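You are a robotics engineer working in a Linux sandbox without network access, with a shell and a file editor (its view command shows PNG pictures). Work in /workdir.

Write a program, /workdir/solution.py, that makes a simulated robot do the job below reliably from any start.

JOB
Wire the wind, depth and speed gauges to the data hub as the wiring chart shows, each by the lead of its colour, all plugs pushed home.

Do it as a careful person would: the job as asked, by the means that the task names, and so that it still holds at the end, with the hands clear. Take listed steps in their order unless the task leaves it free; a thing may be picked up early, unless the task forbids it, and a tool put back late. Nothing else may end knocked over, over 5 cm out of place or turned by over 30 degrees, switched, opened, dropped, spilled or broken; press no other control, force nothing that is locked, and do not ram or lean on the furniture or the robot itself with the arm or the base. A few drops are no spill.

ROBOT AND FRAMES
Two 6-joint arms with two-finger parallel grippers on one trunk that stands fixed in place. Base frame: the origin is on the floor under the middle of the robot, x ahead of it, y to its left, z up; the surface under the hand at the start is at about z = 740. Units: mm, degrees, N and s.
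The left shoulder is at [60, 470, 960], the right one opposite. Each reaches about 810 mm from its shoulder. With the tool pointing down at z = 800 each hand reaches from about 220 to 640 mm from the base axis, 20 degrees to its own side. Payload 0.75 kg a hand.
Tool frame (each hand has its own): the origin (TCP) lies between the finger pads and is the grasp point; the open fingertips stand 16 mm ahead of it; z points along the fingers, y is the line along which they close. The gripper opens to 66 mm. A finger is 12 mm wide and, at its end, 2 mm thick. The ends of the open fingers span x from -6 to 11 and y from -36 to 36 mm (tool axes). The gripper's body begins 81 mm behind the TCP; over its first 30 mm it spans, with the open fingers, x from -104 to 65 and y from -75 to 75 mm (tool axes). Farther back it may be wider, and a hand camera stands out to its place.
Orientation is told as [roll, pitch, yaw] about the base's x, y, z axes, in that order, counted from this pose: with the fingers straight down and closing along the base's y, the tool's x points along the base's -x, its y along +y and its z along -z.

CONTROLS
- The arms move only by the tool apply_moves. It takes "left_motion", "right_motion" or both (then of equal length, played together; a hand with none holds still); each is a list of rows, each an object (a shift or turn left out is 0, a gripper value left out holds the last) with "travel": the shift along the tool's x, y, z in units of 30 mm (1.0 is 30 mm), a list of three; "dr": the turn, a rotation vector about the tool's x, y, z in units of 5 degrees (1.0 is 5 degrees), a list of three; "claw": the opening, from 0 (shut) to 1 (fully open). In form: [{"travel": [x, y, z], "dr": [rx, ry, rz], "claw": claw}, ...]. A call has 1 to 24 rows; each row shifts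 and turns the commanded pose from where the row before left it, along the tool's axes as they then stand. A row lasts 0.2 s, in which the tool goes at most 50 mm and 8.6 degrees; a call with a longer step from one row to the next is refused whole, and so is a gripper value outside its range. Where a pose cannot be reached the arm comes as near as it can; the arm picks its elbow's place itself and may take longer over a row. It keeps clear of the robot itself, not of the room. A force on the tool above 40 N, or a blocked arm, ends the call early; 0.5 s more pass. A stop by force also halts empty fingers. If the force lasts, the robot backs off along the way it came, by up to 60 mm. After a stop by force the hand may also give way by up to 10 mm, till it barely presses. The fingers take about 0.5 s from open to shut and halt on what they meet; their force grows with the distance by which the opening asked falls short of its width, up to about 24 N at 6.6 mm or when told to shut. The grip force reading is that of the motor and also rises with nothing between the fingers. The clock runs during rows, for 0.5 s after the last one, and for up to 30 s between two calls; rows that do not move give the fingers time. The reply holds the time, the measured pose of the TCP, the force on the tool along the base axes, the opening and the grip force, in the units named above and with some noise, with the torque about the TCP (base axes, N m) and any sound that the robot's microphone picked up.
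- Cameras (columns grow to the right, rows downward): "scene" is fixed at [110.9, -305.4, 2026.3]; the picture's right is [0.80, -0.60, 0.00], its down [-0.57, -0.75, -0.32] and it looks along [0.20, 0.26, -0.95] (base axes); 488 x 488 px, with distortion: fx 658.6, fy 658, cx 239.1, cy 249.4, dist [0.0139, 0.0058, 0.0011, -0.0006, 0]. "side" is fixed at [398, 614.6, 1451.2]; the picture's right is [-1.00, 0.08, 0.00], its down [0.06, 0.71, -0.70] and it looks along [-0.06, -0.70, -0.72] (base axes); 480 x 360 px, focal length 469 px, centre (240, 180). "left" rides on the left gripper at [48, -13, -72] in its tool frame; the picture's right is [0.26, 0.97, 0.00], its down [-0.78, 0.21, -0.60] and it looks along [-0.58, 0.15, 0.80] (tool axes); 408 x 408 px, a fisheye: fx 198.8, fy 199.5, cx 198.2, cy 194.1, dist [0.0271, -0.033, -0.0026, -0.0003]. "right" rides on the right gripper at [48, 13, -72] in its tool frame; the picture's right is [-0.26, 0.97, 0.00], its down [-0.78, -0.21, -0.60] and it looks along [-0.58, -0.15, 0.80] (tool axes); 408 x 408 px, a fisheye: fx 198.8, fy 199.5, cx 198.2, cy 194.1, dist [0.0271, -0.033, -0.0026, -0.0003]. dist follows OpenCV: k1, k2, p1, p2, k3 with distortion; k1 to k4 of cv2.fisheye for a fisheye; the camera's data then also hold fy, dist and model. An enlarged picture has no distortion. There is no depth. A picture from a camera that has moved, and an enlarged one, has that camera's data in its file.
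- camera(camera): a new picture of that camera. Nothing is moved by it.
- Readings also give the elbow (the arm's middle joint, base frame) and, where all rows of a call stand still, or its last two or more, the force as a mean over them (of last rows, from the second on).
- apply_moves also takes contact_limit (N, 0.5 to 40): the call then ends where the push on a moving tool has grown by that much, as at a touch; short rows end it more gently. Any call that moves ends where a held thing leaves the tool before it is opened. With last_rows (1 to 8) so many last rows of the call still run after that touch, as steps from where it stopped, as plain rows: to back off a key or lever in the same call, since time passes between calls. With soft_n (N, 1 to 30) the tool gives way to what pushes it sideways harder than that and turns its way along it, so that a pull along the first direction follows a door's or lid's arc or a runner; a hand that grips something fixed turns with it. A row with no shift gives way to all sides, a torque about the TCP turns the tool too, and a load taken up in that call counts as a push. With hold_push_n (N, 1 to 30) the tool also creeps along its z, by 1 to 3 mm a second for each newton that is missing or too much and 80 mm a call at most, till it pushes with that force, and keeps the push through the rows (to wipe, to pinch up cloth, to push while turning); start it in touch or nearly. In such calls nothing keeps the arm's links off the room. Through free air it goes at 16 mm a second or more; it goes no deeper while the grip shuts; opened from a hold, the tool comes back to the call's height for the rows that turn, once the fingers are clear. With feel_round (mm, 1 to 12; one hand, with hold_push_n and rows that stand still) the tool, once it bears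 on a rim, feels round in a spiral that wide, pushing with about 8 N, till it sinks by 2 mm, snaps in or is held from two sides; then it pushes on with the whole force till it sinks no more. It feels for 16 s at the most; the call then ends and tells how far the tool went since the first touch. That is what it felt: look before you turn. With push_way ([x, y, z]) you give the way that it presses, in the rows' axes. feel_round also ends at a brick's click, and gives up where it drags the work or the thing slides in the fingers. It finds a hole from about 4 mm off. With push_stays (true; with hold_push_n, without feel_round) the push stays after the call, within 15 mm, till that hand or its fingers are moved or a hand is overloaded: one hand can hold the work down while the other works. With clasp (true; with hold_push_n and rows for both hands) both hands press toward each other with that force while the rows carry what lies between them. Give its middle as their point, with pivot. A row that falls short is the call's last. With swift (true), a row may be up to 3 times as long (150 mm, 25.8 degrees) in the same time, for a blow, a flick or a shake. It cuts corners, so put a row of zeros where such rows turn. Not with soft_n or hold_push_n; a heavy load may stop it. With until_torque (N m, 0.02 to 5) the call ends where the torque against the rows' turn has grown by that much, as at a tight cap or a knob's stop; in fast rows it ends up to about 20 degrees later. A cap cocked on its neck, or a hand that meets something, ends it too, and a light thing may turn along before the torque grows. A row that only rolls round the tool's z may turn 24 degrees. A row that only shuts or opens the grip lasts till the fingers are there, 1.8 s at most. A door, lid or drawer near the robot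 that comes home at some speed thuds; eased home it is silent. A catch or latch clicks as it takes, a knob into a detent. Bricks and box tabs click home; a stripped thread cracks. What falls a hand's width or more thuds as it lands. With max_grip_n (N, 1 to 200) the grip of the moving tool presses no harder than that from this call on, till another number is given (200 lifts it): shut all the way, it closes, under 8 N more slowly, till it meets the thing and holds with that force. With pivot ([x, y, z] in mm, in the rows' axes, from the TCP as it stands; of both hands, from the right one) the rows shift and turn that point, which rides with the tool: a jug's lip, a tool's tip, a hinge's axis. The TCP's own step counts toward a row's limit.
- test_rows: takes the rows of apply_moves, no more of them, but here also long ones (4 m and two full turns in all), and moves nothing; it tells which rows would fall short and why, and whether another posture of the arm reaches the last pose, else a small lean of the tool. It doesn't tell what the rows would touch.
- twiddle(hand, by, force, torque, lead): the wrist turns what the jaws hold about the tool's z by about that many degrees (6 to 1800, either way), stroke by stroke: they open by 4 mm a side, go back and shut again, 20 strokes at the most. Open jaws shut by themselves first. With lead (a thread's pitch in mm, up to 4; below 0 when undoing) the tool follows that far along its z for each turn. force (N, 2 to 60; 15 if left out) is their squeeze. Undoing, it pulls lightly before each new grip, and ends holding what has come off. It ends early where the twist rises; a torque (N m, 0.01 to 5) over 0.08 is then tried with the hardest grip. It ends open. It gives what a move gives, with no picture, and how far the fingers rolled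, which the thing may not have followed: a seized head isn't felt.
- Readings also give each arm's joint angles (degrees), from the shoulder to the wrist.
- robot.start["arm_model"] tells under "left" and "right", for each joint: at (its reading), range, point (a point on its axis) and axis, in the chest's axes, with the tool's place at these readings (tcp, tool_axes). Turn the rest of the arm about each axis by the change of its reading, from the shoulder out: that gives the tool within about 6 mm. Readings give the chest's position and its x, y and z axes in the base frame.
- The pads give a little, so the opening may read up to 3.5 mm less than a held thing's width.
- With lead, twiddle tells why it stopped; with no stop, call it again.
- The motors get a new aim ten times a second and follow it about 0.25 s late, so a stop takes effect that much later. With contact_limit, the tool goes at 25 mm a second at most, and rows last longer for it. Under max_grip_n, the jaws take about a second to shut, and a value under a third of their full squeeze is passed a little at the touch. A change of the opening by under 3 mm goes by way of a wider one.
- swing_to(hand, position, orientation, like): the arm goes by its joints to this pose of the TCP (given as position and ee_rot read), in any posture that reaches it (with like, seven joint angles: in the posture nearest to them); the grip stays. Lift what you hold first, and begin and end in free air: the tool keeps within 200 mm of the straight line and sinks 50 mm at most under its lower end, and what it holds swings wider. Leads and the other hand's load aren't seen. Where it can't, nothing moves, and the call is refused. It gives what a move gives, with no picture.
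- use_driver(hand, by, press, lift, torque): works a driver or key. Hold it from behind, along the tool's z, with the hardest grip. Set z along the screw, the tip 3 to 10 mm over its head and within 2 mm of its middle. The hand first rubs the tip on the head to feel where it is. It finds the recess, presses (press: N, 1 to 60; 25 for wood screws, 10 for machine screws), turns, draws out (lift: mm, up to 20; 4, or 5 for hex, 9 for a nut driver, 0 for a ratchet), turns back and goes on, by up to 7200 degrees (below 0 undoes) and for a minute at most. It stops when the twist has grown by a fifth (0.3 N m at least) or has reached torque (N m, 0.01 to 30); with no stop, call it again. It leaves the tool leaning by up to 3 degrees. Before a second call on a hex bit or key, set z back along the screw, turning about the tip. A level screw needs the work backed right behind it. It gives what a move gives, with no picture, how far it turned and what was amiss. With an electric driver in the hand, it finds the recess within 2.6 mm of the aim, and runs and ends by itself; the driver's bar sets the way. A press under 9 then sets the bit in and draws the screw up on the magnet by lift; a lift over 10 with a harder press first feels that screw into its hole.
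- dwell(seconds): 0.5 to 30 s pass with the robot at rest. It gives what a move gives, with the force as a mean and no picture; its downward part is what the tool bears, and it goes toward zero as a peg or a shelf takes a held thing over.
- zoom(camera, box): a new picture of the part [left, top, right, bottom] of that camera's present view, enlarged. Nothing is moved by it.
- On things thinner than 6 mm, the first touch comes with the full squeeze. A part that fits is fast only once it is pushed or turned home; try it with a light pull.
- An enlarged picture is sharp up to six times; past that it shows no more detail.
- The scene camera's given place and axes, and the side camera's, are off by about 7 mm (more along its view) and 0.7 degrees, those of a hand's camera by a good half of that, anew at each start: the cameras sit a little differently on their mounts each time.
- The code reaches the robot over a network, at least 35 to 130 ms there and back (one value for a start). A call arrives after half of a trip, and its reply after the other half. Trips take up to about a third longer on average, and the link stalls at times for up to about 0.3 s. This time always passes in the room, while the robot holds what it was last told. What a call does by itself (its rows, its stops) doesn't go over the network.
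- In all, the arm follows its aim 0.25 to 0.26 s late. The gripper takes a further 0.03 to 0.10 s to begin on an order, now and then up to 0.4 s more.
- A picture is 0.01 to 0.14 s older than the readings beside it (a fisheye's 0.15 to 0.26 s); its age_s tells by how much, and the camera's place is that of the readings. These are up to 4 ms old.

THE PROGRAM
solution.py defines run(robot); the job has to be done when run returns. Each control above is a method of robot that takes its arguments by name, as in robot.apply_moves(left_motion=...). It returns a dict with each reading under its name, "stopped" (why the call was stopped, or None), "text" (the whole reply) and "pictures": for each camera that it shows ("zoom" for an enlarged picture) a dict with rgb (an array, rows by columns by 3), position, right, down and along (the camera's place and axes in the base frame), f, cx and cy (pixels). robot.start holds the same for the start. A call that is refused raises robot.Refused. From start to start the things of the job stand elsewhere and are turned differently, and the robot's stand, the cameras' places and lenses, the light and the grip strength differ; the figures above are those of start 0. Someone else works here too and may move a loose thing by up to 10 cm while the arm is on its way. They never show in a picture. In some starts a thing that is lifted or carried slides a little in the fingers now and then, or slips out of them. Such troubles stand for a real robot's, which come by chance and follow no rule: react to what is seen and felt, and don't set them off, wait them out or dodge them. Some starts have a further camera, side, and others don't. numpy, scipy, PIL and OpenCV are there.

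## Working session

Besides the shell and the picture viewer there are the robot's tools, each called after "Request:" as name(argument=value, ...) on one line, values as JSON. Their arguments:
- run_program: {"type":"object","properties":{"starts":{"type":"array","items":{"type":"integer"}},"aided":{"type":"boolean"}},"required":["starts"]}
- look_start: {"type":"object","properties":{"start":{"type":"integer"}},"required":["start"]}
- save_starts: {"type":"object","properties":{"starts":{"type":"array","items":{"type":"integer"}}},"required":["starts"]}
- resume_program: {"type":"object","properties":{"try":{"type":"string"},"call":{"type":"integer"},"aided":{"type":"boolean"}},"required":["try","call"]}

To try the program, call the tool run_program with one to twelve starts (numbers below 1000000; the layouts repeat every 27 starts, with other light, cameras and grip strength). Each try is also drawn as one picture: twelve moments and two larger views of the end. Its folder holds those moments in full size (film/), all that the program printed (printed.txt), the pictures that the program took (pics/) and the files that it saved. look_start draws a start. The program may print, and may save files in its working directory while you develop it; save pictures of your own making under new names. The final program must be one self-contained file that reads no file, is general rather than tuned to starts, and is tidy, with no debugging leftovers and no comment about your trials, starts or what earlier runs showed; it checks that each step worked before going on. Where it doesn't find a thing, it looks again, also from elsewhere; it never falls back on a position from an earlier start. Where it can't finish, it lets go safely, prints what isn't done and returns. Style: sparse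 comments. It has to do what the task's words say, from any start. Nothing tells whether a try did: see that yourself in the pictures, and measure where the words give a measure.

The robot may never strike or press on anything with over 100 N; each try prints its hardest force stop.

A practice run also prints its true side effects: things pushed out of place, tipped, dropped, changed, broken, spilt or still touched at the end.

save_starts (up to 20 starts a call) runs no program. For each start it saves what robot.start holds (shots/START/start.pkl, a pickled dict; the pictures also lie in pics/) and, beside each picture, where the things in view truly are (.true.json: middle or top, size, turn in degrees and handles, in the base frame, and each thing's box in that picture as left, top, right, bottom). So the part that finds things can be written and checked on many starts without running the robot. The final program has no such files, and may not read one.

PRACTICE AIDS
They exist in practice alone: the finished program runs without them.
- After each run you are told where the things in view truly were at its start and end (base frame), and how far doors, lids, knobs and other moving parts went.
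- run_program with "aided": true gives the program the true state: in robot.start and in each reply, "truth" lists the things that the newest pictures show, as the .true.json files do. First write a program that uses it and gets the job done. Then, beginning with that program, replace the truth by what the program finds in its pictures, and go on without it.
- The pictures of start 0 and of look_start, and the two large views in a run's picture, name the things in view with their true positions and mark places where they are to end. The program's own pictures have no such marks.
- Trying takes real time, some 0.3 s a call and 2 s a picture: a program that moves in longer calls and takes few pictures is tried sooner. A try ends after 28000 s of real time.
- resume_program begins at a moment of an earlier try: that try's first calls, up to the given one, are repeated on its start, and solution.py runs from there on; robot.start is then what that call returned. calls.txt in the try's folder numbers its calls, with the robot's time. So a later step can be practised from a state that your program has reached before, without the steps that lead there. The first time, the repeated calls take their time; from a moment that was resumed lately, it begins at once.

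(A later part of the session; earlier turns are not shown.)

View /workdir/runs/049_start1075/film.png

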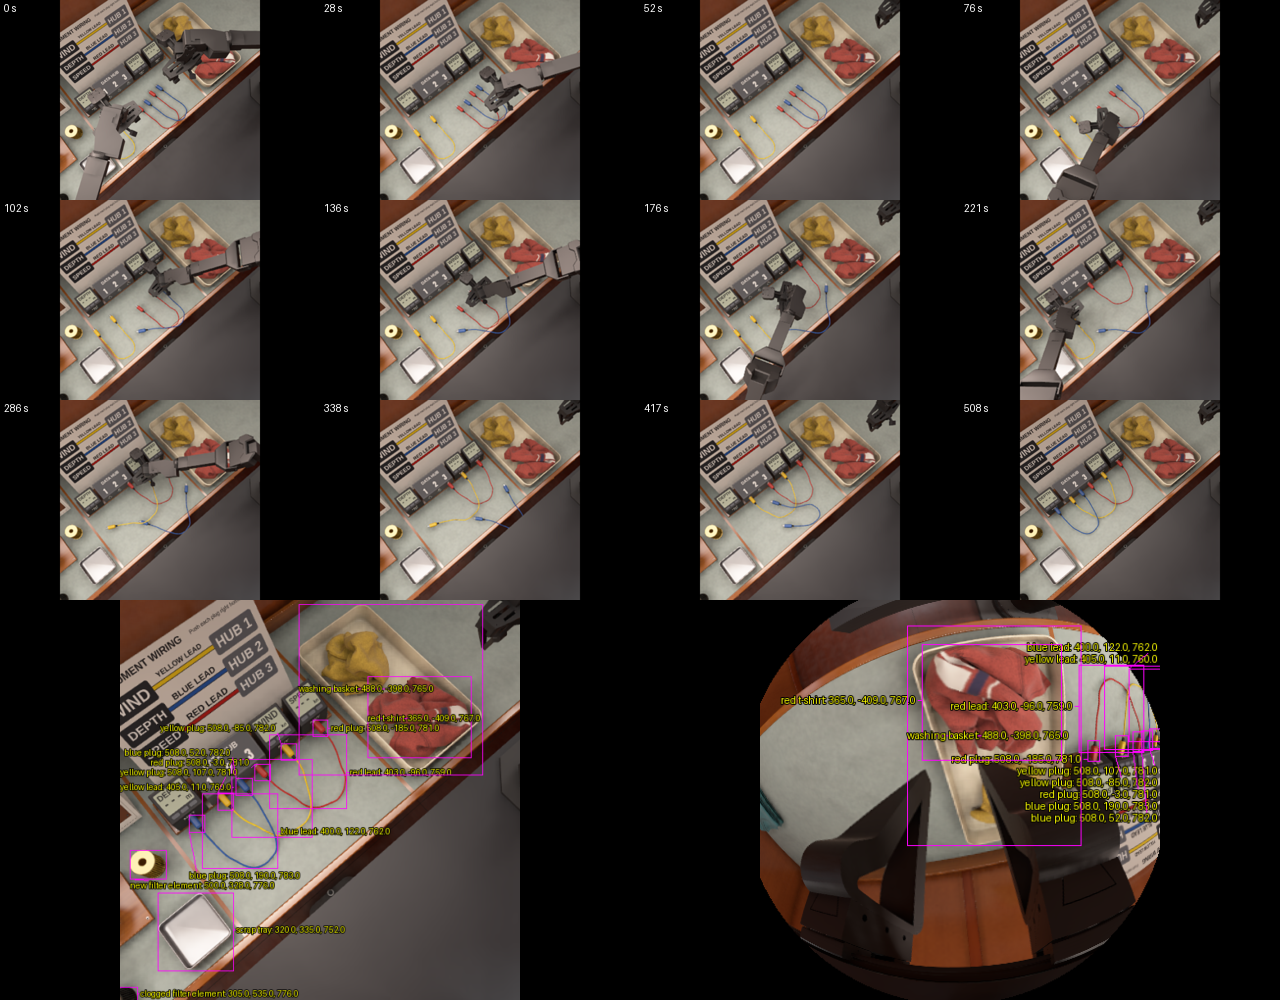

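Request:
run_program(starts=[1076,1077,1078,1079,1109,1110,1111,1112,1114,1116,1117,1119])

```text
start 1076: the program ran to its end; ended at 527 s after 320 calls; force stops 0; side effects: none; picture: runs/050_start1076/film.png
truly, at the start (base frame, mm): yellow lead middle [308.0, 131.0, 743.0]; yellow plug middle [391.0, 221.0, 748.0], turned -65.0 degrees; yellow plug middle [431.0, 134.0, 748.0], turned -65.0 degrees; red lead middle [357.0, -22.0, 743.0]; red plug middle [461.0, 43.0, 748.0], turned -81.0 degrees; red plug middle [476.0, -52.0, 748.0], turned -81.0 degrees; blue lead middle [328.0, -185.0, 743.0]; blue plug middle [403.0, -87.0, 748.0], turned -61.0 degrees; blue plug middle [451.0, -171.0, 748.0], turned -60.0 degrees; red t-shirt middle [365.0, -409.0, 767.0], its own corners (two of the hem, then the upper outer ends) [[393.0, -422.0, 746.0], [404.0, -399.0, 746.0], [354.0, -317.0, 745.0], [458.0, -485.0, 745.0]], the middle of its top edge [351.0, -453.0, 745.0], 25% lying open; scrap tray middle [320.0, 335.0, 752.0], turned -90.0 degrees; washing basket middle [488.0, -398.0, 765.0], turned -90.0 degrees; new filter element middle [500.0, 328.0, 776.0], turned -90.0 degrees; wiring chart middle [720.0, -22.0, 873.0], turned -89.0 degrees; yellow t-shirt middle [593.0, -392.0, 778.0], its own corners (two of the hem, then the upper outer ends) [[610.0, -370.0, 745.0], [602.0, -421.0, 746.0], [630.0, -474.0, 745.0], [543.0, -344.0, 745.0]], the middle of its top edge [596.0, -421.0, 811.0], 18% lying open
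truly, at the end (base frame, mm): yellow lead middle [405.0, 11.0, 759.0]; yellow plug middle [508.0, 107.0, 782.0], turned -89.0 degrees; yellow plug middle [508.0, -85.0, 782.0], turned -90.0 degrees; red lead middle [429.0, -86.0, 781.0]; red plug middle [508.0, -3.0, 782.0], turned -89.0 degrees; red plug middle [507.0, -184.0, 782.0], turned -92.0 degrees; blue lead middle [401.0, 131.0, 761.0]; blue plug middle [508.0, 190.0, 782.0], turned -90.0 degrees; blue plug middle [508.0, 52.0, 782.0], turned -90.0 degrees; red t-shirt middle [365.0, -409.0, 767.0], its own corners (two of the hem, then the upper outer ends) [[393.0, -422.0, 746.0], [404.0, -399.0, 746.0], [354.0, -317.0, 745.0], [458.0, -485.0, 745.0]], the middle of its top edge [351.0, -453.0, 745.0], 25% lying open; scrap tray middle [320.0, 335.0, 752.0], turned -90.0 degrees; washing basket middle [488.0, -398.0, 765.0], turned -90.0 degrees; new filter element middle [500.0, 328.0, 776.0], turned -90.0 degrees; yellow t-shirt middle [593.0, -392.0, 778.0], its own corners (two of the hem, then the upper outer ends) [[610.0, -370.0, 745.0], [602.0, -421.0, 746.0], [630.0, -474.0, 745.0], [543.0, -344.0, 745.0]], the middle of its top edge [596.0, -421.0, 811.0], 18% lying open; leaflet middle [714.0, 490.0, 873.0], turned -90.0 degrees
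Setback: the fingers closed to 0.0 mm.

start 1077: the program ran to its end; ended at 506 s after 319 calls; force stops 1, the hardest at 40 N; side effects: none; picture: runs/050_start1077/film.png
truly, at the start (base frame, mm): yellow lead middle [309.0, 206.0, 743.0]; yellow plug middle [430.0, 231.0, 748.0], turned -101.0 degrees; yellow plug middle [411.0, 137.0, 748.0], turned -101.0 degrees; red lead middle [331.0, -41.0, 743.0]; red plug middle [421.0, 43.0, 748.0], turned -70.0 degrees; red plug middle [453.0, -47.0, 748.0], turned -70.0 degrees; blue lead middle [269.0, -188.0, 743.0]; blue plug middle [374.0, -124.0, 748.0], turned -82.0 degrees; blue plug middle [388.0, -219.0, 748.0], turned -82.0 degrees; scrap tray middle [320.0, 335.0, 752.0], turned -90.0 degrees; new filter element middle [500.0, 328.0, 776.0], turned -90.0 degrees; red t-shirt middle [365.0, -409.0, 767.0], its own corners (two of the hem, then the upper outer ends) [[393.0, -422.0, 746.0], [404.0, -399.0, 746.0], [354.0, -317.0, 745.0], [458.0, -484.0, 745.0]], the middle of its top edge [351.0, -452.0, 745.0], 25% lying open; washing basket middle [488.0, -398.0, 765.0], turned -90.0 degrees; wiring chart middle [730.0, 32.0, 873.0], turned -91.0 degrees
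truly, at the end (base frame, mm): yellow lead middle [405.0, 12.0, 760.0]; yellow plug middle [508.0, 108.0, 782.0], turned -90.0 degrees; yellow plug middle [508.0, -85.0, 782.0], turned -90.0 degrees; red lead middle [403.0, -96.0, 760.0]; red plug middle [508.0, -3.0, 781.0], turned -89.0 degrees; red plug middle [508.0, -185.0, 782.0], turned -90.0 degrees; blue lead middle [399.0, 122.0, 761.0]; blue plug middle [507.0, 190.0, 782.0], turned -90.0 degrees; blue plug middle [508.0, 53.0, 782.0], turned -90.0 degrees; tee bolt middle [419.0, 558.0, 807.0], turned -140.0 degrees; clogged filter element middle [305.0, 535.0, 776.0], turned -90.0 degrees; red t-shirt middle [365.0, -409.0, 767.0], its own corners (two of the hem, then the upper outer ends) [[393.0, -422.0, 746.0], [404.0, -399.0, 746.0], [354.0, -317.0, 745.0], [458.0, -484.0, 745.0]], the middle of its top edge [351.0, -452.0, 745.0], 25% lying open; scrap tray middle [320.0, 335.0, 752.0], turned -90.0 degrees; washing basket middle [488.0, -398.0, 765.0], turned -90.0 degrees; new filter element middle [500.0, 328.0, 776.0], turned -90.0 degrees; yellow t-shirt middle [593.0, -391.0, 778.0], its own corners (two of the hem, then the upper outer ends) [[610.0, -369.0, 745.0], [602.0, -421.0, 746.0], [630.0, -474.0, 745.0], [543.0, -344.0, 745.0]], the middle of its top edge [596.0, -421.0, 811.0], 18% lying open
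Setback: the left hand was stopped: stopped in row 5 (left hand): the force on the tool passed its limit at 40 N (the readings are from after the stop); the commanded pose is now the measured one.

start 1078: the program ran to its end; ended at 447 s after 271 calls; force stops 0; side effects: none; picture: runs/050_start1078/film.png
truly, at the start (base frame, mm): yellow lead middle [300.0, 199.0, 743.0]; yellow plug middle [422.0, 215.0, 748.0], turned -105.0 degrees; yellow plug middle [397.0, 123.0, 748.0], turned -105.0 degrees; red lead middle [324.0, -33.0, 743.0]; red plug middle [398.0, 65.0, 748.0], turned -60.0 degrees; red plug middle [446.0, -19.0, 748.0], turned -60.0 degrees; blue lead middle [290.0, -173.0, 743.0]; blue plug middle [404.0, -126.0, 748.0], turned -91.0 degrees; blue plug middle [403.0, -222.0, 748.0], turned -91.0 degrees; red t-shirt middle [365.0, -409.0, 767.0], its own corners (two of the hem, then the upper outer ends) [[393.0, -422.0, 746.0], [404.0, -399.0, 746.0], [354.0, -317.0, 745.0], [458.0, -485.0, 745.0]], the middle of its top edge [351.0, -453.0, 745.0], 25% lying open; scrap tray middle [320.0, 335.0, 752.0], turned -90.0 degrees; washing basket middle [488.0, -398.0, 765.0], turned -90.0 degrees; new filter element middle [500.0, 328.0, 776.0], turned -90.0 degrees
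truly, at the end (base frame, mm): yellow lead middle [405.0, 11.0, 760.0]; yellow plug middle [508.0, 107.0, 782.0], turned -89.0 degrees; yellow plug middle [508.0, -85.0, 781.0], turned -90.0 degrees; red lead middle [403.0, -92.0, 759.0]; red plug middle [508.0, -2.0, 781.0], turned -90.0 degrees; red plug middle [507.0, -185.0, 782.0], turned -91.0 degrees; blue lead middle [400.0, 121.0, 761.0]; blue plug middle [508.0, 190.0, 782.0], turned -90.0 degrees; blue plug middle [508.0, 52.0, 782.0], turned -90.0 degrees; tee bolt middle [419.0, 557.0, 807.0], turned -140.0 degrees; clogged filter element middle [305.0, 535.0, 776.0], turned -90.0 degrees; red t-shirt middle [365.0, -409.0, 767.0], its own corners (two of the hem, then the upper outer ends) [[393.0, -422.0, 746.0], [404.0, -399.0, 746.0], [354.0, -317.0, 745.0], [458.0, -485.0, 745.0]], the middle of its top edge [351.0, -453.0, 745.0], 25% lying open; scrap tray middle [320.0, 335.0, 752.0], turned -90.0 degrees; washing basket middle [488.0, -398.0, 765.0], turned -90.0 degrees; new filter element middle [500.0, 328.0, 776.0], turned -90.0 degrees; filter lid middle [520.0, 662.0, 776.0], turned -90.0 degrees

start 1079: the program ran to its end; ended at 736 s after 571 calls; force stops 0; side effects: none; picture: runs/050_start1079/film.png
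truly, at the start (base frame, mm): yellow lead middle [249.0, 86.0, 743.0]; yellow plug middle [350.0, 156.0, 748.0], turned -78.0 degrees; yellow plug middle [369.0, 62.0, 748.0], turned -78.0 degrees; red lead middle [341.0, 100.0, 749.0]; red plug middle [456.0, 146.0, 748.0], turned -94.0 degrees; red plug middle [450.0, 50.0, 748.0], turned -94.0 degrees; blue lead middle [275.0, -131.0, 743.0]; blue plug middle [382.0, -72.0, 748.0], turned -84.0 degrees; blue plug middle [392.0, -168.0, 748.0], turned -84.0 degrees; red t-shirt middle [365.0, -359.0, 767.0], its own corners (two of the hem, then the upper outer ends) [[393.0, -372.0, 746.0], [404.0, -349.0, 746.0], [354.0, -267.0, 745.0], [458.0, -435.0, 745.0]], the middle of its top edge [351.0, -403.0, 745.0], 25% lying open; scrap tray middle [320.0, 385.0, 752.0], turned -90.0 degrees; new filter element middle [500.0, 378.0, 776.0], turned -90.0 degrees
truly, at the end (base frame, mm): yellow lead middle [404.0, 64.0, 758.0]; yellow plug middle [507.0, 157.0, 782.0], turned -90.0 degrees; yellow plug middle [507.0, -35.0, 781.0], turned -91.0 degrees; red lead middle [406.0, -46.0, 759.0]; red plug middle [508.0, 48.0, 781.0], turned -90.0 degrees; red plug middle [508.0, -135.0, 782.0], turned -91.0 degrees; blue lead middle [399.0, 173.0, 760.0]; blue plug middle [508.0, 240.0, 782.0], turned -90.0 degrees; blue plug middle [508.0, 102.0, 781.0], turned -90.0 degrees; tee bolt middle [419.0, 607.0, 807.0], turned -140.0 degrees; clogged filter element middle [305.0, 585.0, 776.0], turned -90.0 degrees; red t-shirt middle [365.0, -359.0, 767.0], its own corners (two of the hem, then the upper outer ends) [[393.0, -372.0, 746.0], [404.0, -349.0, 746.0], [354.0, -267.0, 745.0], [458.0, -435.0, 745.0]],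 the middle of its top edge [351.0, -403.0, 745.0], 25% lying open; scrap tray middle [320.0, 385.0, 752.0], turned -90.0 degrees; new filter element middle [500.0, 378.0, 776.0], turned -90.0 degrees; washing basket middle [488.0, -348.0, 765.0], turned -90.0 degrees; yellow t-shirt middle [593.0, -342.0, 778.0], its own corners (two of the hem, then the upper outer ends) [[610.0, -320.0, 745.0], [602.0, -371.0, 746.0], [630.0, -424.0, 745.0], [543.0, -294.0, 745.0]], the middle of its top edge [596.0, -371.0, 811.0], 18% lying open

start 1109: the program ran to its end; ended at 604 s after 361 calls; force stops 0; side effects: none; picture: runs/050_start1109/film.png
truly, at the start (base frame, mm): yellow lead middle [273.0, 159.0, 743.0]; yellow plug middle [395.0, 171.0, 748.0], turned -107.0 degrees; yellow plug middle [366.0, 80.0, 748.0], turned -107.0 degrees; red lead middle [301.0, 14.0, 743.0]; red plug middle [424.0, 18.0, 748.0], turned -111.0 degrees; red plug middle [389.0, -71.0, 748.0], turned -111.0 degrees; blue lead middle [365.0, -135.0, 743.0]; blue plug middle [479.0, -75.0, 748.0], turned -92.0 degrees; blue plug middle [476.0, -171.0, 748.0], turned -92.0 degrees; red t-shirt middle [365.0, -409.0, 767.0], its own corners (two of the hem, then the upper outer ends) [[393.0, -422.0, 746.0], [404.0, -399.0, 746.0], [354.0, -317.0, 745.0], [458.0, -484.0, 745.0]], the middle of its top edge [351.0, -452.0, 745.0], 25% lying open; washing basket middle [488.0, -398.0, 765.0], turned -90.0 degrees; yellow t-shirt middle [593.0, -391.0, 778.0], its own corners (two of the hem, then the upper outer ends) [[610.0, -369.0, 745.0], [602.0, -421.0, 746.0], [630.0, -474.0, 745.0], [543.0, -344.0, 745.0]], the middle of its top edge [596.0, -421.0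, 811.0], 18% lying open; scrap tray middle [320.0, 335.0, 752.0], turned -90.0 degrees; new filter element middle [500.0, 328.0, 776.0], turned -90.0 degrees; wiring chart middle [722.0, -5.0, 873.0], turned -88.0 degrees
truly, at the end (base frame, mm): yellow lead middle [405.0, 10.0, 760.0]; yellow plug middle [508.0, 108.0, 782.0], turned -90.0 degrees; yellow plug middle [507.0, -85.0, 782.0], turned -91.0 degrees; red lead middle [403.0, -94.0, 760.0]; red plug middle [507.0, -2.0, 782.0], turned -90.0 degrees; red plug middle [508.0, -185.0, 782.0], turned -90.0 degrees; blue lead middle [403.0, 118.0, 776.0]; blue plug middle [507.0, 190.0, 782.0], turned 91.0 degrees; blue plug middle [508.0, 52.0, 782.0], turned -94.0 degrees; clogged filter element middle [305.0, 535.0, 776.0], turned -90.0 degrees; red t-shirt middle [365.0, -409.0, 767.0], its own corners (two of the hem, then the upper outer ends) [[393.0, -422.0, 746.0], [404.0, -399.0, 746.0], [354.0, -317.0, 745.0], [458.0, -484.0, 745.0]], the middle of its top edge [351.0, -452.0, 745.0], 26% lying open; scrap tray middle [320.0, 335.0, 752.0], turned -90.0 degrees; washing basket middle [488.0, -398.0, 765.0], turned -90.0 degrees; new filter element middle [500.0, 328.0, 776.0], turned -90.0 degrees; yellow t-shirt middle [593.0, -391.0, 778.0], its own corners (two of the hem, then the upper outer ends) [[610.0, -369.0, 745.0], [602.0, -421.0, 746.0], [630.0, -474.0, 745.0], [543.0, -344.0, 745.0]], the middle of its top edge [596.0, -421.0, 811.0], 18% lying open; leaflet middle [714.0, 490.0, 873.0], turned -90.0 degrees

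start 1110: the program ran to its end; ended at 453 s after 291 calls; force stops 0; side effects: none; picture: runs/050_start1110/film.png
truly, at the start (base frame, mm): yellow lead middle [311.0, 172.0, 743.0]; yellow plug middle [411.0, 244.0, 748.0], turned -77.0 degrees; yellow plug middle [432.0, 150.0, 748.0], turned -77.0 degrees; red lead middle [339.0, -46.0, 743.0]; red plug middle [442.0, 21.0, 748.0], turned -80.0 degrees; red plug middle [459.0, -73.0, 748.0], turned -80.0 degrees; blue lead middle [326.0, -227.0, 743.0]; blue plug middle [413.0, -144.0, 748.0], turned -66.0 degrees; blue plug middle [452.0, -232.0, 748.0], turned -66.0 degrees; scrap tray middle [320.0, 335.0, 752.0], turned -90.0 degrees; new filter element middle [500.0, 328.0, 776.0], turned -90.0 degrees
truly, at the end (base frame, mm): yellow lead middle [404.0, 12.0, 761.0]; yellow plug middle [507.0, 108.0, 782.0], turned -90.0 degrees; yellow plug middle [508.0, -85.0, 782.0], turned -90.0 degrees; red lead middle [403.0, -93.0, 760.0]; red plug middle [508.0, -2.0, 782.0], turned -90.0 degrees; red plug middle [507.0, -185.0, 782.0], turned -90.0 degrees; blue lead middle [399.0, 127.0, 760.0]; blue plug middle [507.0, 190.0, 782.0], turned -90.0 degrees; blue plug middle [507.0, 52.0, 781.0], turned -89.0 degrees; tee bolt middle [419.0, 557.0, 807.0], turned -140.0 degrees; clogged filter element middle [305.0, 535.0, 776.0], turned -90.0 degrees; red t-shirt middle [365.0, -409.0, 767.0], its own corners (two of the hem, then the upper outer ends) [[393.0, -422.0, 746.0], [404.0, -399.0, 746.0], [354.0, -317.0, 745.0], [458.0, -485.0, 745.0]], the middle of its top edge [351.0, -453.0, 745.0], 25% lying open; scrap tray middle [320.0, 335.0, 752.0], turned -90.0 degrees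; washing basket middle [488.0, -398.0, 765.0], turned -90.0 degrees; new filter element middle [500.0, 328.0, 776.0], turned -90.0 degrees; filter lid middle [520.0, 662.0, 776.0], turned -90.0 degrees

start 1111: the program ran to its end; ended at 562 s after 346 calls; force stops 1, the hardest at 40 N; side effects: none; picture: runs/050_start1111/film.png
truly, at the start (base frame, mm): yellow lead middle [322.0, 268.0, 743.0]; yellow plug middle [446.0, 279.0, 748.0], turned -109.0 degrees; yellow plug middle [415.0, 188.0, 748.0], turned -109.0 degrees; red lead middle [320.0, 107.0, 743.0]; red plug middle [438.0, 142.0, 748.0], turned -96.0 degrees; red plug middle [427.0, 47.0, 748.0], turned -96.0 degrees; blue lead middle [277.0, -89.0, 743.0]; blue plug middle [388.0, -36.0, 748.0], turned -88.0 degrees; blue plug middle [392.0, -132.0, 748.0], turned -88.0 degrees; scrap tray middle [320.0, 385.0, 752.0], turned -90.0 degrees; new filter element middle [500.0, 378.0, 776.0], turned -90.0 degrees; red t-shirt middle [365.0, -359.0, 767.0], its own corners (two of the hem, then the upper outer ends) [[393.0, -372.0, 746.0], [404.0, -349.0, 746.0], [354.0, -267.0, 745.0], [458.0, -435.0, 745.0]], the middle of its top edge [351.0, -403.0, 745.0], 25% lying open; washing basket middle [488.0, -348.0, 765.0], turned -90.0 degrees; wiring chart middle [721.0, 57.0, 873.0], turned -89.0 degrees; yellow t-shirt middle [593.0, -342.0, 778.0], its own corners (two of the hem, then the upper outer ends) [[610.0, -320.0, 745.0], [602.0, -371.0, 746.0], [630.0, -424.0, 745.0], [543.0, -294.0, 745.0]], the middle of its top edge [596.0, -371.0, 811.0], 18% lying open; tee bolt middle [419.0, 607.0, 807.0], turned -140.0 degrees
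truly, at the end (base frame, mm): yellow lead middle [404.0, 59.0, 760.0]; yellow plug middle [507.0, 157.0, 782.0], turned -90.0 degrees; yellow plug middle [507.0, -35.0, 781.0], turned -91.0 degrees; red lead middle [403.0, -44.0, 760.0]; red plug middle [507.0, 47.0, 782.0], turned -89.0 degrees; red plug middle [508.0, -135.0, 782.0], turned -90.0 degrees; blue lead middle [400.0, 172.0, 761.0]; blue plug middle [508.0, 240.0, 782.0], turned -90.0 degrees; blue plug middle [508.0, 102.0, 782.0], turned -90.0 degrees; clogged filter element middle [305.0, 585.0, 776.0], turned -90.0 degrees; red t-shirt middle [365.0, -359.0, 767.0], its own corners (two of the hem, then the upper outer ends) [[393.0, -372.0, 746.0], [404.0, -349.0, 746.0], [354.0, -267.0, 745.0], [458.0, -435.0, 745.0]], the middle of its top edge [351.0, -403.0, 745.0], 25% lying open; scrap tray middle [320.0, 385.0, 752.0], turned -90.0 degrees; new filter element middle [500.0, 378.0, 776.0], turned -90.0 degrees; washing basket middle [488.0, -348.0, 765.0], turned -90.0 degrees; yellow t-shirt middle [593.0, -342.0, 778.0], its own corners (two of the hem, then the upper outer ends) [[610.0, -320.0, 745.0], [602.0, -371.0, 746.0], [630.0, -424.0, 745.0], [543.0, -294.0, 745.0]], the middle of its top edge [596.0, -371.0, 811.0], 18% lying open; leaflet middle [714.0, 540.0, 873.0], turned -90.0 degrees
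Setback: the left hand was stopped: stopped in row 10 (left hand): the held thing left the tool; the commanded pose is now the measured one.
Setback: the left hand was stopped: stopped in row 2 (left hand): the force on the tool passed its limit at 40 N (the readings are from after the stop); the commanded pose is now the measured one.

start 1112: the program ran to its end; ended at 454 s after 287 calls; force stops 0; side effects: none; picture: runs/050_start1112/film.png
truly, at the start (base frame, mm): yellow lead middle [311.0, 181.0, 743.0]; yellow plug middle [430.0, 210.0, 748.0], turned -99.0 degrees; yellow plug middle [414.0, 115.0, 748.0], turned -99.0 degrees; red lead middle [349.0, -86.0, 743.0]; red plug middle [418.0, 15.0, 748.0], turned -58.0 degrees; red plug middle [470.0, -66.0, 748.0], turned -58.0 degrees; blue lead middle [282.0, -164.0, 744.0]; blue plug middle [380.0, -87.0, 748.0], turned -71.0 degrees; blue plug middle [402.0, -179.0, 748.0], turned -76.0 degrees; scrap tray middle [320.0, 335.0, 752.0], turned -90.0 degrees; new filter element middle [500.0, 328.0, 776.0], turned -90.0 degrees; red t-shirt middle [365.0, -409.0, 767.0], its own corners (two of the hem, then the upper outer ends) [[393.0, -422.0, 746.0], [404.0, -399.0, 746.0], [354.0, -317.0, 745.0], [458.0, -485.0, 745.0]], the middle of its top edge [351.0, -453.0, 745.0], 25% lying open; wiring chart middle [717.0, -10.0, 873.0], turned -91.0 degrees
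truly, at the end (base frame, mm): yellow lead middle [404.0, 13.0, 760.0]; yellow plug middle [507.0, 107.0, 782.0], turned -90.0 degrees; yellow plug middle [508.0, -85.0, 782.0], turned -91.0 degrees; red lead middle [403.0, -92.0, 759.0]; red plug middle [508.0, -2.0, 781.0], turned -90.0 degrees; red plug middle [507.0, -185.0, 781.0], turned -90.0 degrees; blue lead middle [399.0, 122.0, 761.0]; blue plug middle [508.0, 190.0, 781.0], turned -90.0 degrees; blue plug middle [508.0, 52.0, 782.0], turned -90.0 degrees; tee bolt middle [419.0, 557.0, 807.0], turned -140.0 degrees; clogged filter element middle [305.0, 535.0, 776.0], turned -90.0 degrees; red t-shirt middle [365.0, -409.0, 767.0], its own corners (two of the hem, then the upper outer ends) [[393.0, -422.0, 746.0], [404.0, -399.0, 746.0], [354.0, -317.0, 745.0], [458.0, -485.0, 745.0]], the middle of its top edge [351.0, -453.0, 745.0], 25% lying open; scrap tray middle [320.0, 335.0, 752.0], turned -90.0 degrees; washing basket middle [488.0, -398.0, 765.0], turned -90.0 degrees; new filter element middle [500.0, 328.0, 776.0], turned -90.0 degrees; filter lid middle [520.0, 662.0, 776.0], turned -90.0 degrees

start 1114: the program ran to its end; ended at 521 s after 313 calls; force stops 0; side effects: none; picture: runs/050_start1114/film.png
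truly, at the start (base frame, mm): yellow lead middle [321.0, 225.0, 743.0]; yellow plug middle [443.0, 257.0, 748.0], turned -103.0 degrees; yellow plug middle [422.0, 163.0, 748.0], turned -103.0 degrees; red lead middle [304.0, -17.0, 743.0]; red plug middle [397.0, 64.0, 748.0], turned -72.0 degrees; red plug middle [426.0, -27.0, 748.0], turned -72.0 degrees; blue lead middle [279.0, -137.0, 743.0]; blue plug middle [387.0, -77.0, 748.0], turned -84.0 degrees; blue plug middle [397.0, -173.0, 748.0], turned -84.0 degrees; red t-shirt middle [365.0, -409.0, 767.0], its own corners (two of the hem, then the upper outer ends) [[393.0, -422.0, 746.0], [404.0, -399.0, 746.0], [354.0, -317.0, 745.0], [458.0, -484.0, 745.0]], the middle of its top edge [351.0, -452.0, 745.0], 25% lying open; washing basket middle [488.0, -398.0, 765.0], turned -90.0 degrees; scrap tray middle [320.0, 335.0, 752.0], turned -90.0 degrees; new filter element middle [500.0, 328.0, 776.0], turned -90.0 degrees; yellow t-shirt middle [593.0, -391.0, 778.0], its own corners (two of the hem, then the upper outer ends) [[610.0, -369.0, 745.0], [602.0, -421.0, 746.0], [630.0, -474.0, 745.0], [543.0, -344.0, 745.0]], the middle of its top edge [596.0, -421.0, 811.0], 18% lying open
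truly, at the end (base frame, mm): yellow lead middle [404.0, 8.0, 760.0]; yellow plug middle [508.0, 108.0, 782.0], turned -90.0 degrees; yellow plug middle [507.0, -85.0, 781.0], turned -91.0 degrees; red lead middle [403.0, -94.0, 759.0]; red plug middle [508.0, -2.0, 781.0], turned -90.0 degrees; red plug middle [508.0, -185.0, 782.0], turned -90.0 degrees; blue lead middle [398.0, 122.0, 761.0]; blue plug middle [507.0, 190.0, 782.0], turned -91.0 degrees; blue plug middle [507.0, 52.0, 782.0], turned -89.0 degrees; tee bolt middle [419.0, 558.0, 807.0], turned -140.0 degrees; clogged filter element middle [305.0, 535.0, 776.0], turned -90.0 degrees; red t-shirt middle [365.0, -409.0, 767.0], its own corners (two of the hem, then the upper outer ends) [[393.0, -422.0, 746.0], [404.0, -399.0, 746.0], [354.0, -317.0, 745.0], [458.0, -484.0, 745.0]], the middle of its top edge [351.0, -452.0, 745.0], 25% lying open; scrap tray middle [320.0, 335.0, 752.0], turned -90.0 degrees; washing basket middle [488.0, -398.0, 765.0], turned -90.0 degrees; new filter element middle [500.0, 328.0, 776.0], turned -90.0 degrees; filter lid middle [520.0, 662.0, 776.0], turned -90.0 degrees
Setback: the left hand was stopped: stopped in row 6 (left hand): the held thing left the tool; the commanded pose is now the measured one.

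start 1116: the program ran to its end; ended at 432 s after 263 calls; force stops 0; side effects: none; picture: runs/050_start1116/film.png
truly, at the start (base frame, mm): yellow lead middle [279.0, 244.0, 743.0]; yellow plug middle [402.0, 241.0, 748.0], turned -115.0 degrees; yellow plug middle [361.0, 153.0, 748.0], turned -115.0 degrees; red lead middle [320.0, -40.0, 743.0]; red plug middle [386.0, 64.0, 748.0], turned -55.0 degrees; red plug middle [441.0, -15.0, 748.0], turned -55.0 degrees; blue lead middle [310.0, -170.0, 743.0]; blue plug middle [392.0, -80.0, 748.0], turned -65.0 degrees; blue plug middle [434.0, -166.0, 748.0], turned -64.0 degrees; new filter element middle [500.0, 378.0, 776.0], turned -90.0 degrees; scrap tray middle [320.0, 385.0, 752.0], turned -90.0 degrees; red t-shirt middle [365.0, -359.0, 767.0], its own corners (two of the hem, then the upper outer ends) [[393.0, -372.0, 746.0], [404.0, -349.0, 746.0], [354.0, -267.0, 745.0], [458.0, -435.0, 745.0]], the middle of its top edge [351.0, -403.0, 745.0], 26% lying open; washing basket middle [488.0, -348.0, 765.0], turned -90.0 degrees; yellow t-shirt middle [593.0, -342.0, 778.0], its own corners (two of the hem, then the upper outer ends) [[610.0, -320.0, 745.0], [602.0, -371.0, 746.0], [630.0, -424.0, 745.0], [543.0, -294.0, 745.0]], the middle of its top edge [596.0, -371.0, 811.0], 18% lying open; tee bolt middle [419.0, 607.0, 807.0], turned -140.0 degrees; clogged filter element middle [305.0, 585.0, 776.0], turned -90.0 degrees
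truly, at the end (base frame, mm): yellow lead middle [405.0, 60.0, 760.0]; yellow plug middle [508.0, 157.0, 782.0], turned -89.0 degrees; yellow plug middle [508.0, -35.0, 781.0], turned -91.0 degrees; red lead middle [404.0, -42.0, 761.0]; red plug middle [508.0, 47.0, 782.0], turned -90.0 degrees; red plug middle [508.0, -135.0, 782.0], turned -90.0 degrees; blue lead middle [398.0, 173.0, 761.0]; blue plug middle [507.0, 240.0, 782.0], turned -90.0 degrees; blue plug middle [507.0, 103.0, 782.0], turned -90.0 degrees; tee bolt middle [419.0, 607.0, 807.0], turned -140.0 degrees; clogged filter element middle [305.0, 585.0, 776.0], turned -90.0 degrees; scrap tray middle [320.0, 385.0, 752.0], turned -90.0 degrees; red t-shirt middle [365.0, -359.0, 767.0], its own corners (two of the hem, then the upper outer ends) [[393.0, -372.0, 746.0], [404.0, -349.0, 746.0], [354.0, -267.0, 745.0], [458.0, -435.0, 745.0]], the middle of its top edge [351.0, -403.0, 745.0], 26% lying open; new filter element middle [500.0, 378.0, 776.0], turned -90.0 degrees; washing basket middle [488.0, -348.0, 765.0], turned -90.0 degrees; yellow t-shirt middle [593.0, -342.0, 778.0], its own corners (two of the hem, then the upper outer ends) [[610.0, -320.0, 745.0], [602.0, -371.0, 746.0], [630.0, -424.0, 745.0], [543.0, -294.0, 745.0]], the middle of its top edge [596.0, -371.0, 811.0], 18% lying open

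start 1117: the program ran to its end; ended at 420 s after 254 calls; force stops 0; side effects: none; picture: runs/050_start1117/film.png
truly, at the start (base frame, mm): yellow lead middle [285.0, 47.0, 745.0]; yellow plug middle [377.0, 128.0, 748.0], turned -71.0 degrees; yellow plug middle [408.0, 39.0, 748.0], turned -73.0 degrees; red lead middle [295.0, -44.0, 743.0]; red plug middle [413.0, -17.0, 748.0], turned -99.0 degrees; red plug middle [399.0, -111.0, 748.0], turned -101.0 degrees; blue lead middle [300.0, -227.0, 743.0]; blue plug middle [402.0, -159.0, 748.0], turned -79.0 degrees; blue plug middle [420.0, -253.0, 748.0], turned -79.0 degrees; scrap tray middle [320.0, 285.0, 752.0], turned -90.0 degrees; new filter element middle [500.0, 278.0, 776.0], turned -90.0 degrees; red t-shirt middle [365.0, -459.0, 767.0], its own corners (two of the hem, then the upper outer ends) [[393.0, -472.0, 746.0], [404.0, -449.0, 746.0], [354.0, -367.0, 745.0], [458.0, -535.0, 745.0]], the middle of its top edge [351.0, -503.0, 745.0], 25% lying open; wiring chart middle [716.0, -45.0, 873.0], turned -90.0 degrees; washing basket middle [488.0, -448.0, 765.0], turned -90.0 degrees
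truly, at the end (base frame, mm): yellow lead middle [405.0, -40.0, 760.0]; yellow plug middle [508.0, 57.0, 782.0], turned -90.0 degrees; yellow plug middle [508.0, -135.0, 782.0], turned -89.0 degrees; red lead middle [403.0, -144.0, 760.0]; red plug middle [507.0, -53.0, 782.0], turned -90.0 degrees; red plug middle [508.0, -235.0, 782.0], turned -90.0 degrees; blue lead middle [399.0, 70.0, 761.0]; blue plug middle [508.0, 140.0, 782.0], turned -89.0 degrees; blue plug middle [508.0, 2.0, 782.0], turned -90.0 degrees; tee bolt middle [419.0, 507.0, 807.0], turned -140.0 degrees; clogged filter element middle [305.0, 485.0, 776.0], turned -90.0 degrees; red t-shirt middle [365.0, -459.0, 767.0], its own corners (two of the hem, then the upper outer ends) [[393.0, -472.0, 746.0], [404.0, -449.0, 746.0], [354.0, -367.0, 745.0], [458.0, -535.0, 745.0]], the middle of its top edge [351.0, -503.0, 745.0], 25% lying open; washing basket middle [488.0, -448.0, 765.0], turned -90.0 degrees; scrap tray middle [320.0, 285.0, 752.0], turned -90.0 degrees; filter lid middle [520.0, 612.0, 776.0], turned -90.0 degrees; new filter element middle [500.0, 278.0, 776.0], turned -90.0 degrees

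start 1119: the program ran to its end; ended at 508 s after 303 calls; force stops 0; side effects: none; picture: runs/050_start1119/film.png
truly, at the start (base frame, mm): yellow lead middle [296.0, 199.0, 743.0]; yellow plug middle [419.0, 192.0, 748.0], turned -116.0 degrees; yellow plug middle [377.0, 106.0, 748.0], turned -116.0 degrees; red lead middle [309.0, 52.0, 743.0]; red plug middle [432.0, 49.0, 748.0], turned -108.0 degrees; red plug middle [403.0, -7.0, 748.0], turned -98.0 degrees; blue lead middle [307.0, -69.0, 743.0]; blue plug middle [428.0, -102.0, 748.0], turned -123.0 degrees; blue plug middle [366.0, -174.0, 748.0], turned -128.0 degrees; new filter element middle [500.0, 328.0, 776.0], turned -90.0 degrees; scrap tray middle [320.0, 335.0, 752.0], turned -90.0 degrees; tee bolt middle [419.0, 557.0, 807.0], turned -140.0 degrees; clogged filter element middle [305.0, 535.0, 776.0], turned -90.0 degrees; wiring chart middle [721.0, -10.0, 873.0], turned -91.0 degrees
truly, at the end (base frame, mm): yellow lead middle [405.0, 11.0, 760.0]; yellow plug middle [508.0, 107.0, 782.0], turned -90.0 degrees; yellow plug middle [508.0, -85.0, 781.0], turned -90.0 degrees; red lead middle [404.0, -93.0, 760.0]; red plug middle [508.0, -2.0, 781.0], turned -90.0 degrees; red plug middle [508.0, -185.0, 782.0], turned -90.0 degrees; blue lead middle [399.0, 121.0, 761.0]; blue plug middle [508.0, 190.0, 782.0], turned -90.0 degrees; blue plug middle [507.0, 52.0, 782.0], turned -90.0 degrees; tee bolt middle [419.0, 557.0, 807.0], turned -140.0 degrees; clogged filter element middle [305.0, 535.0, 776.0], turned -90.0 degrees; red t-shirt middle [365.0, -409.0, 767.0], its own corners (two of the hem, then the upper outer ends) [[393.0, -422.0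, 746.0], [404.0, -399.0, 746.0], [354.0, -317.0, 745.0], [458.0, -485.0, 745.0]], the middle of its top edge [351.0, -453.0, 745.0], 25% lying open; scrap tray middle [320.0, 335.0, 752.0], turned -90.0 degrees; washing basket middle [488.0, -398.0, 765.0], turned -90.0 degrees; new filter element middle [500.0, 328.0, 776.0], turned -90.0 degrees; filter lid middle [520.0, 662.0, 776.0], turned -90.0 degrees
```

```bash
cd /workdir; for d in runs/050_start*; do echo "== $d"; cat $d/printed.txt | head -20; done; grep -n -i "stopped\|left the tool" runs/050_start1077/calls.txt runs/050_start1111/calls.txt runs/050_start1114/calls.txt runs/050_start1076/calls.txt | cut -c1-260 | head -20; head -5 runs/050_start1077/calls.txt | cut -c1-300
```

```text
== runs/050_start1076
Setback: the fingers closed to 0.0 mm.
== runs/050_start1077
Setback: the left hand was stopped: stopped in row 5 (left hand): the force on the tool passed its limit at 40 N (the readings are from after the stop); the commanded pose is now the measured one.
== runs/050_start1078
== runs/050_start1079
== runs/050_start1109
== runs/050_start1110
== runs/050_start1111
Setback: the left hand was stopped: stopped in row 10 (left hand): the held thing left the tool; the commanded pose is now the measured one.
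Setback: the left hand was stopped: stopped in row 2 (left hand): the force on the tool passed its limit at 40 N (the readings are from after the stop); the commanded pose is now the measured one.
== runs/050_start1112
== runs/050_start1114
Setback: the left hand was stopped: stopped in row 6 (left hand): the held thing left the tool; the commanded pose is now the measured one.
== runs/050_start1116
== runs/050_start1117
== runs/050_start1119
1 3.8 s apply_moves
2 7.6 s apply_moves
3 7.7 s zoom
4 8.1 s zoom
5 8.2 s zoom
```

View /workdir/runs/050_start1109/film.png

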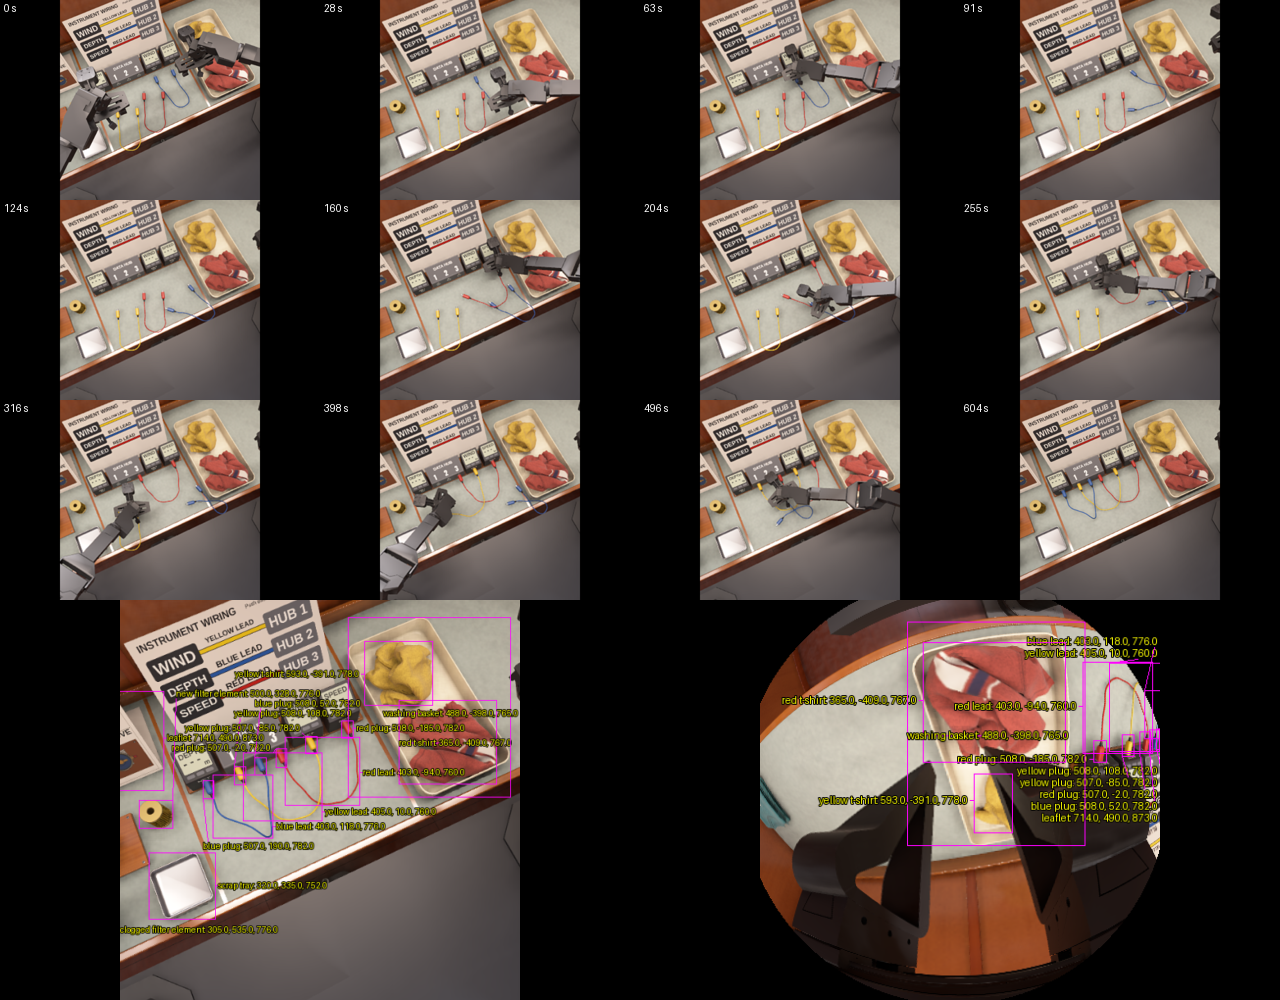

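View /workdir/runs/050_start1076/film.png

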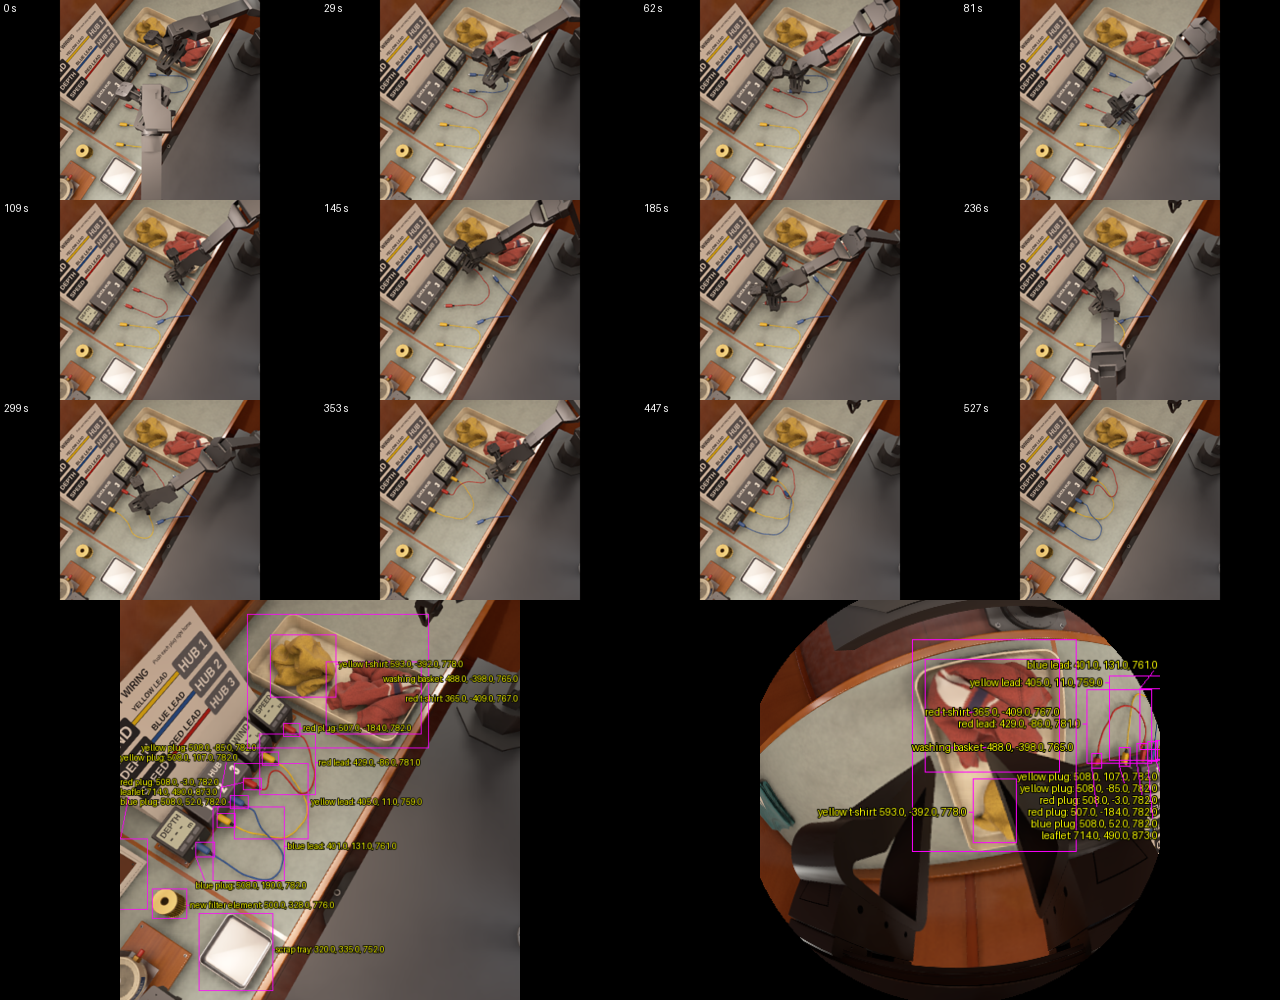

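```bash
cd /workdir; ls runs/050_start1077 runs/050_start1077/film; ls runs/050_start1077/pics | wc -l; awk '{print NF}' runs/050_start1077/calls.txt | sort | uniq -c; grep -n "was stopped" -B12 -A6 solution.py | head -80
```

```text
runs/050_start1077:
calls.txt
film
film.png
pics
printed.txt
solution.py

runs/050_start1077/film:
00_0s.png
01_28s.png
02_50s.png
03_84s.png
04_114s.png
05_147s.png
06_175s.png
07_218s.png
08_279s.png
09_349s.png
10_413s.png
11_506s.png
212
    319 4
738-        for view in views:
739-            view.frame = change @ view.frame
740-
741-    def play(self, rows):
742-        for first in range(0, len(rows), 24):
743-            try:
744-                self.reply = self.robot.apply_moves(**{f"{self.side}_motion": rows[first:first + 24]})
745-            except self.robot.Refused as refusal:
746-                raise Trouble(f"a move was refused: {refusal}") from refusal
747-            self.heard_snap |= "snap" in self.reply["text"]
748-            if self.reply["stopped"]:
749-                self.slack, self.push, self.lag = np.zeros((3, 6))
750:                raise Trouble(f"the {self.side} hand was stopped: {self.reply['stopped']}")
751-
752-    def angles(self):
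753-        angles = self.chain.solve(self.read_pose(), np.array(self.read("joint angles"))[self.chain.joints])
754-        if angles is None:
755-            raise Trouble(f"the {self.side} arm is at the end of its reach")
756-        return angles
```

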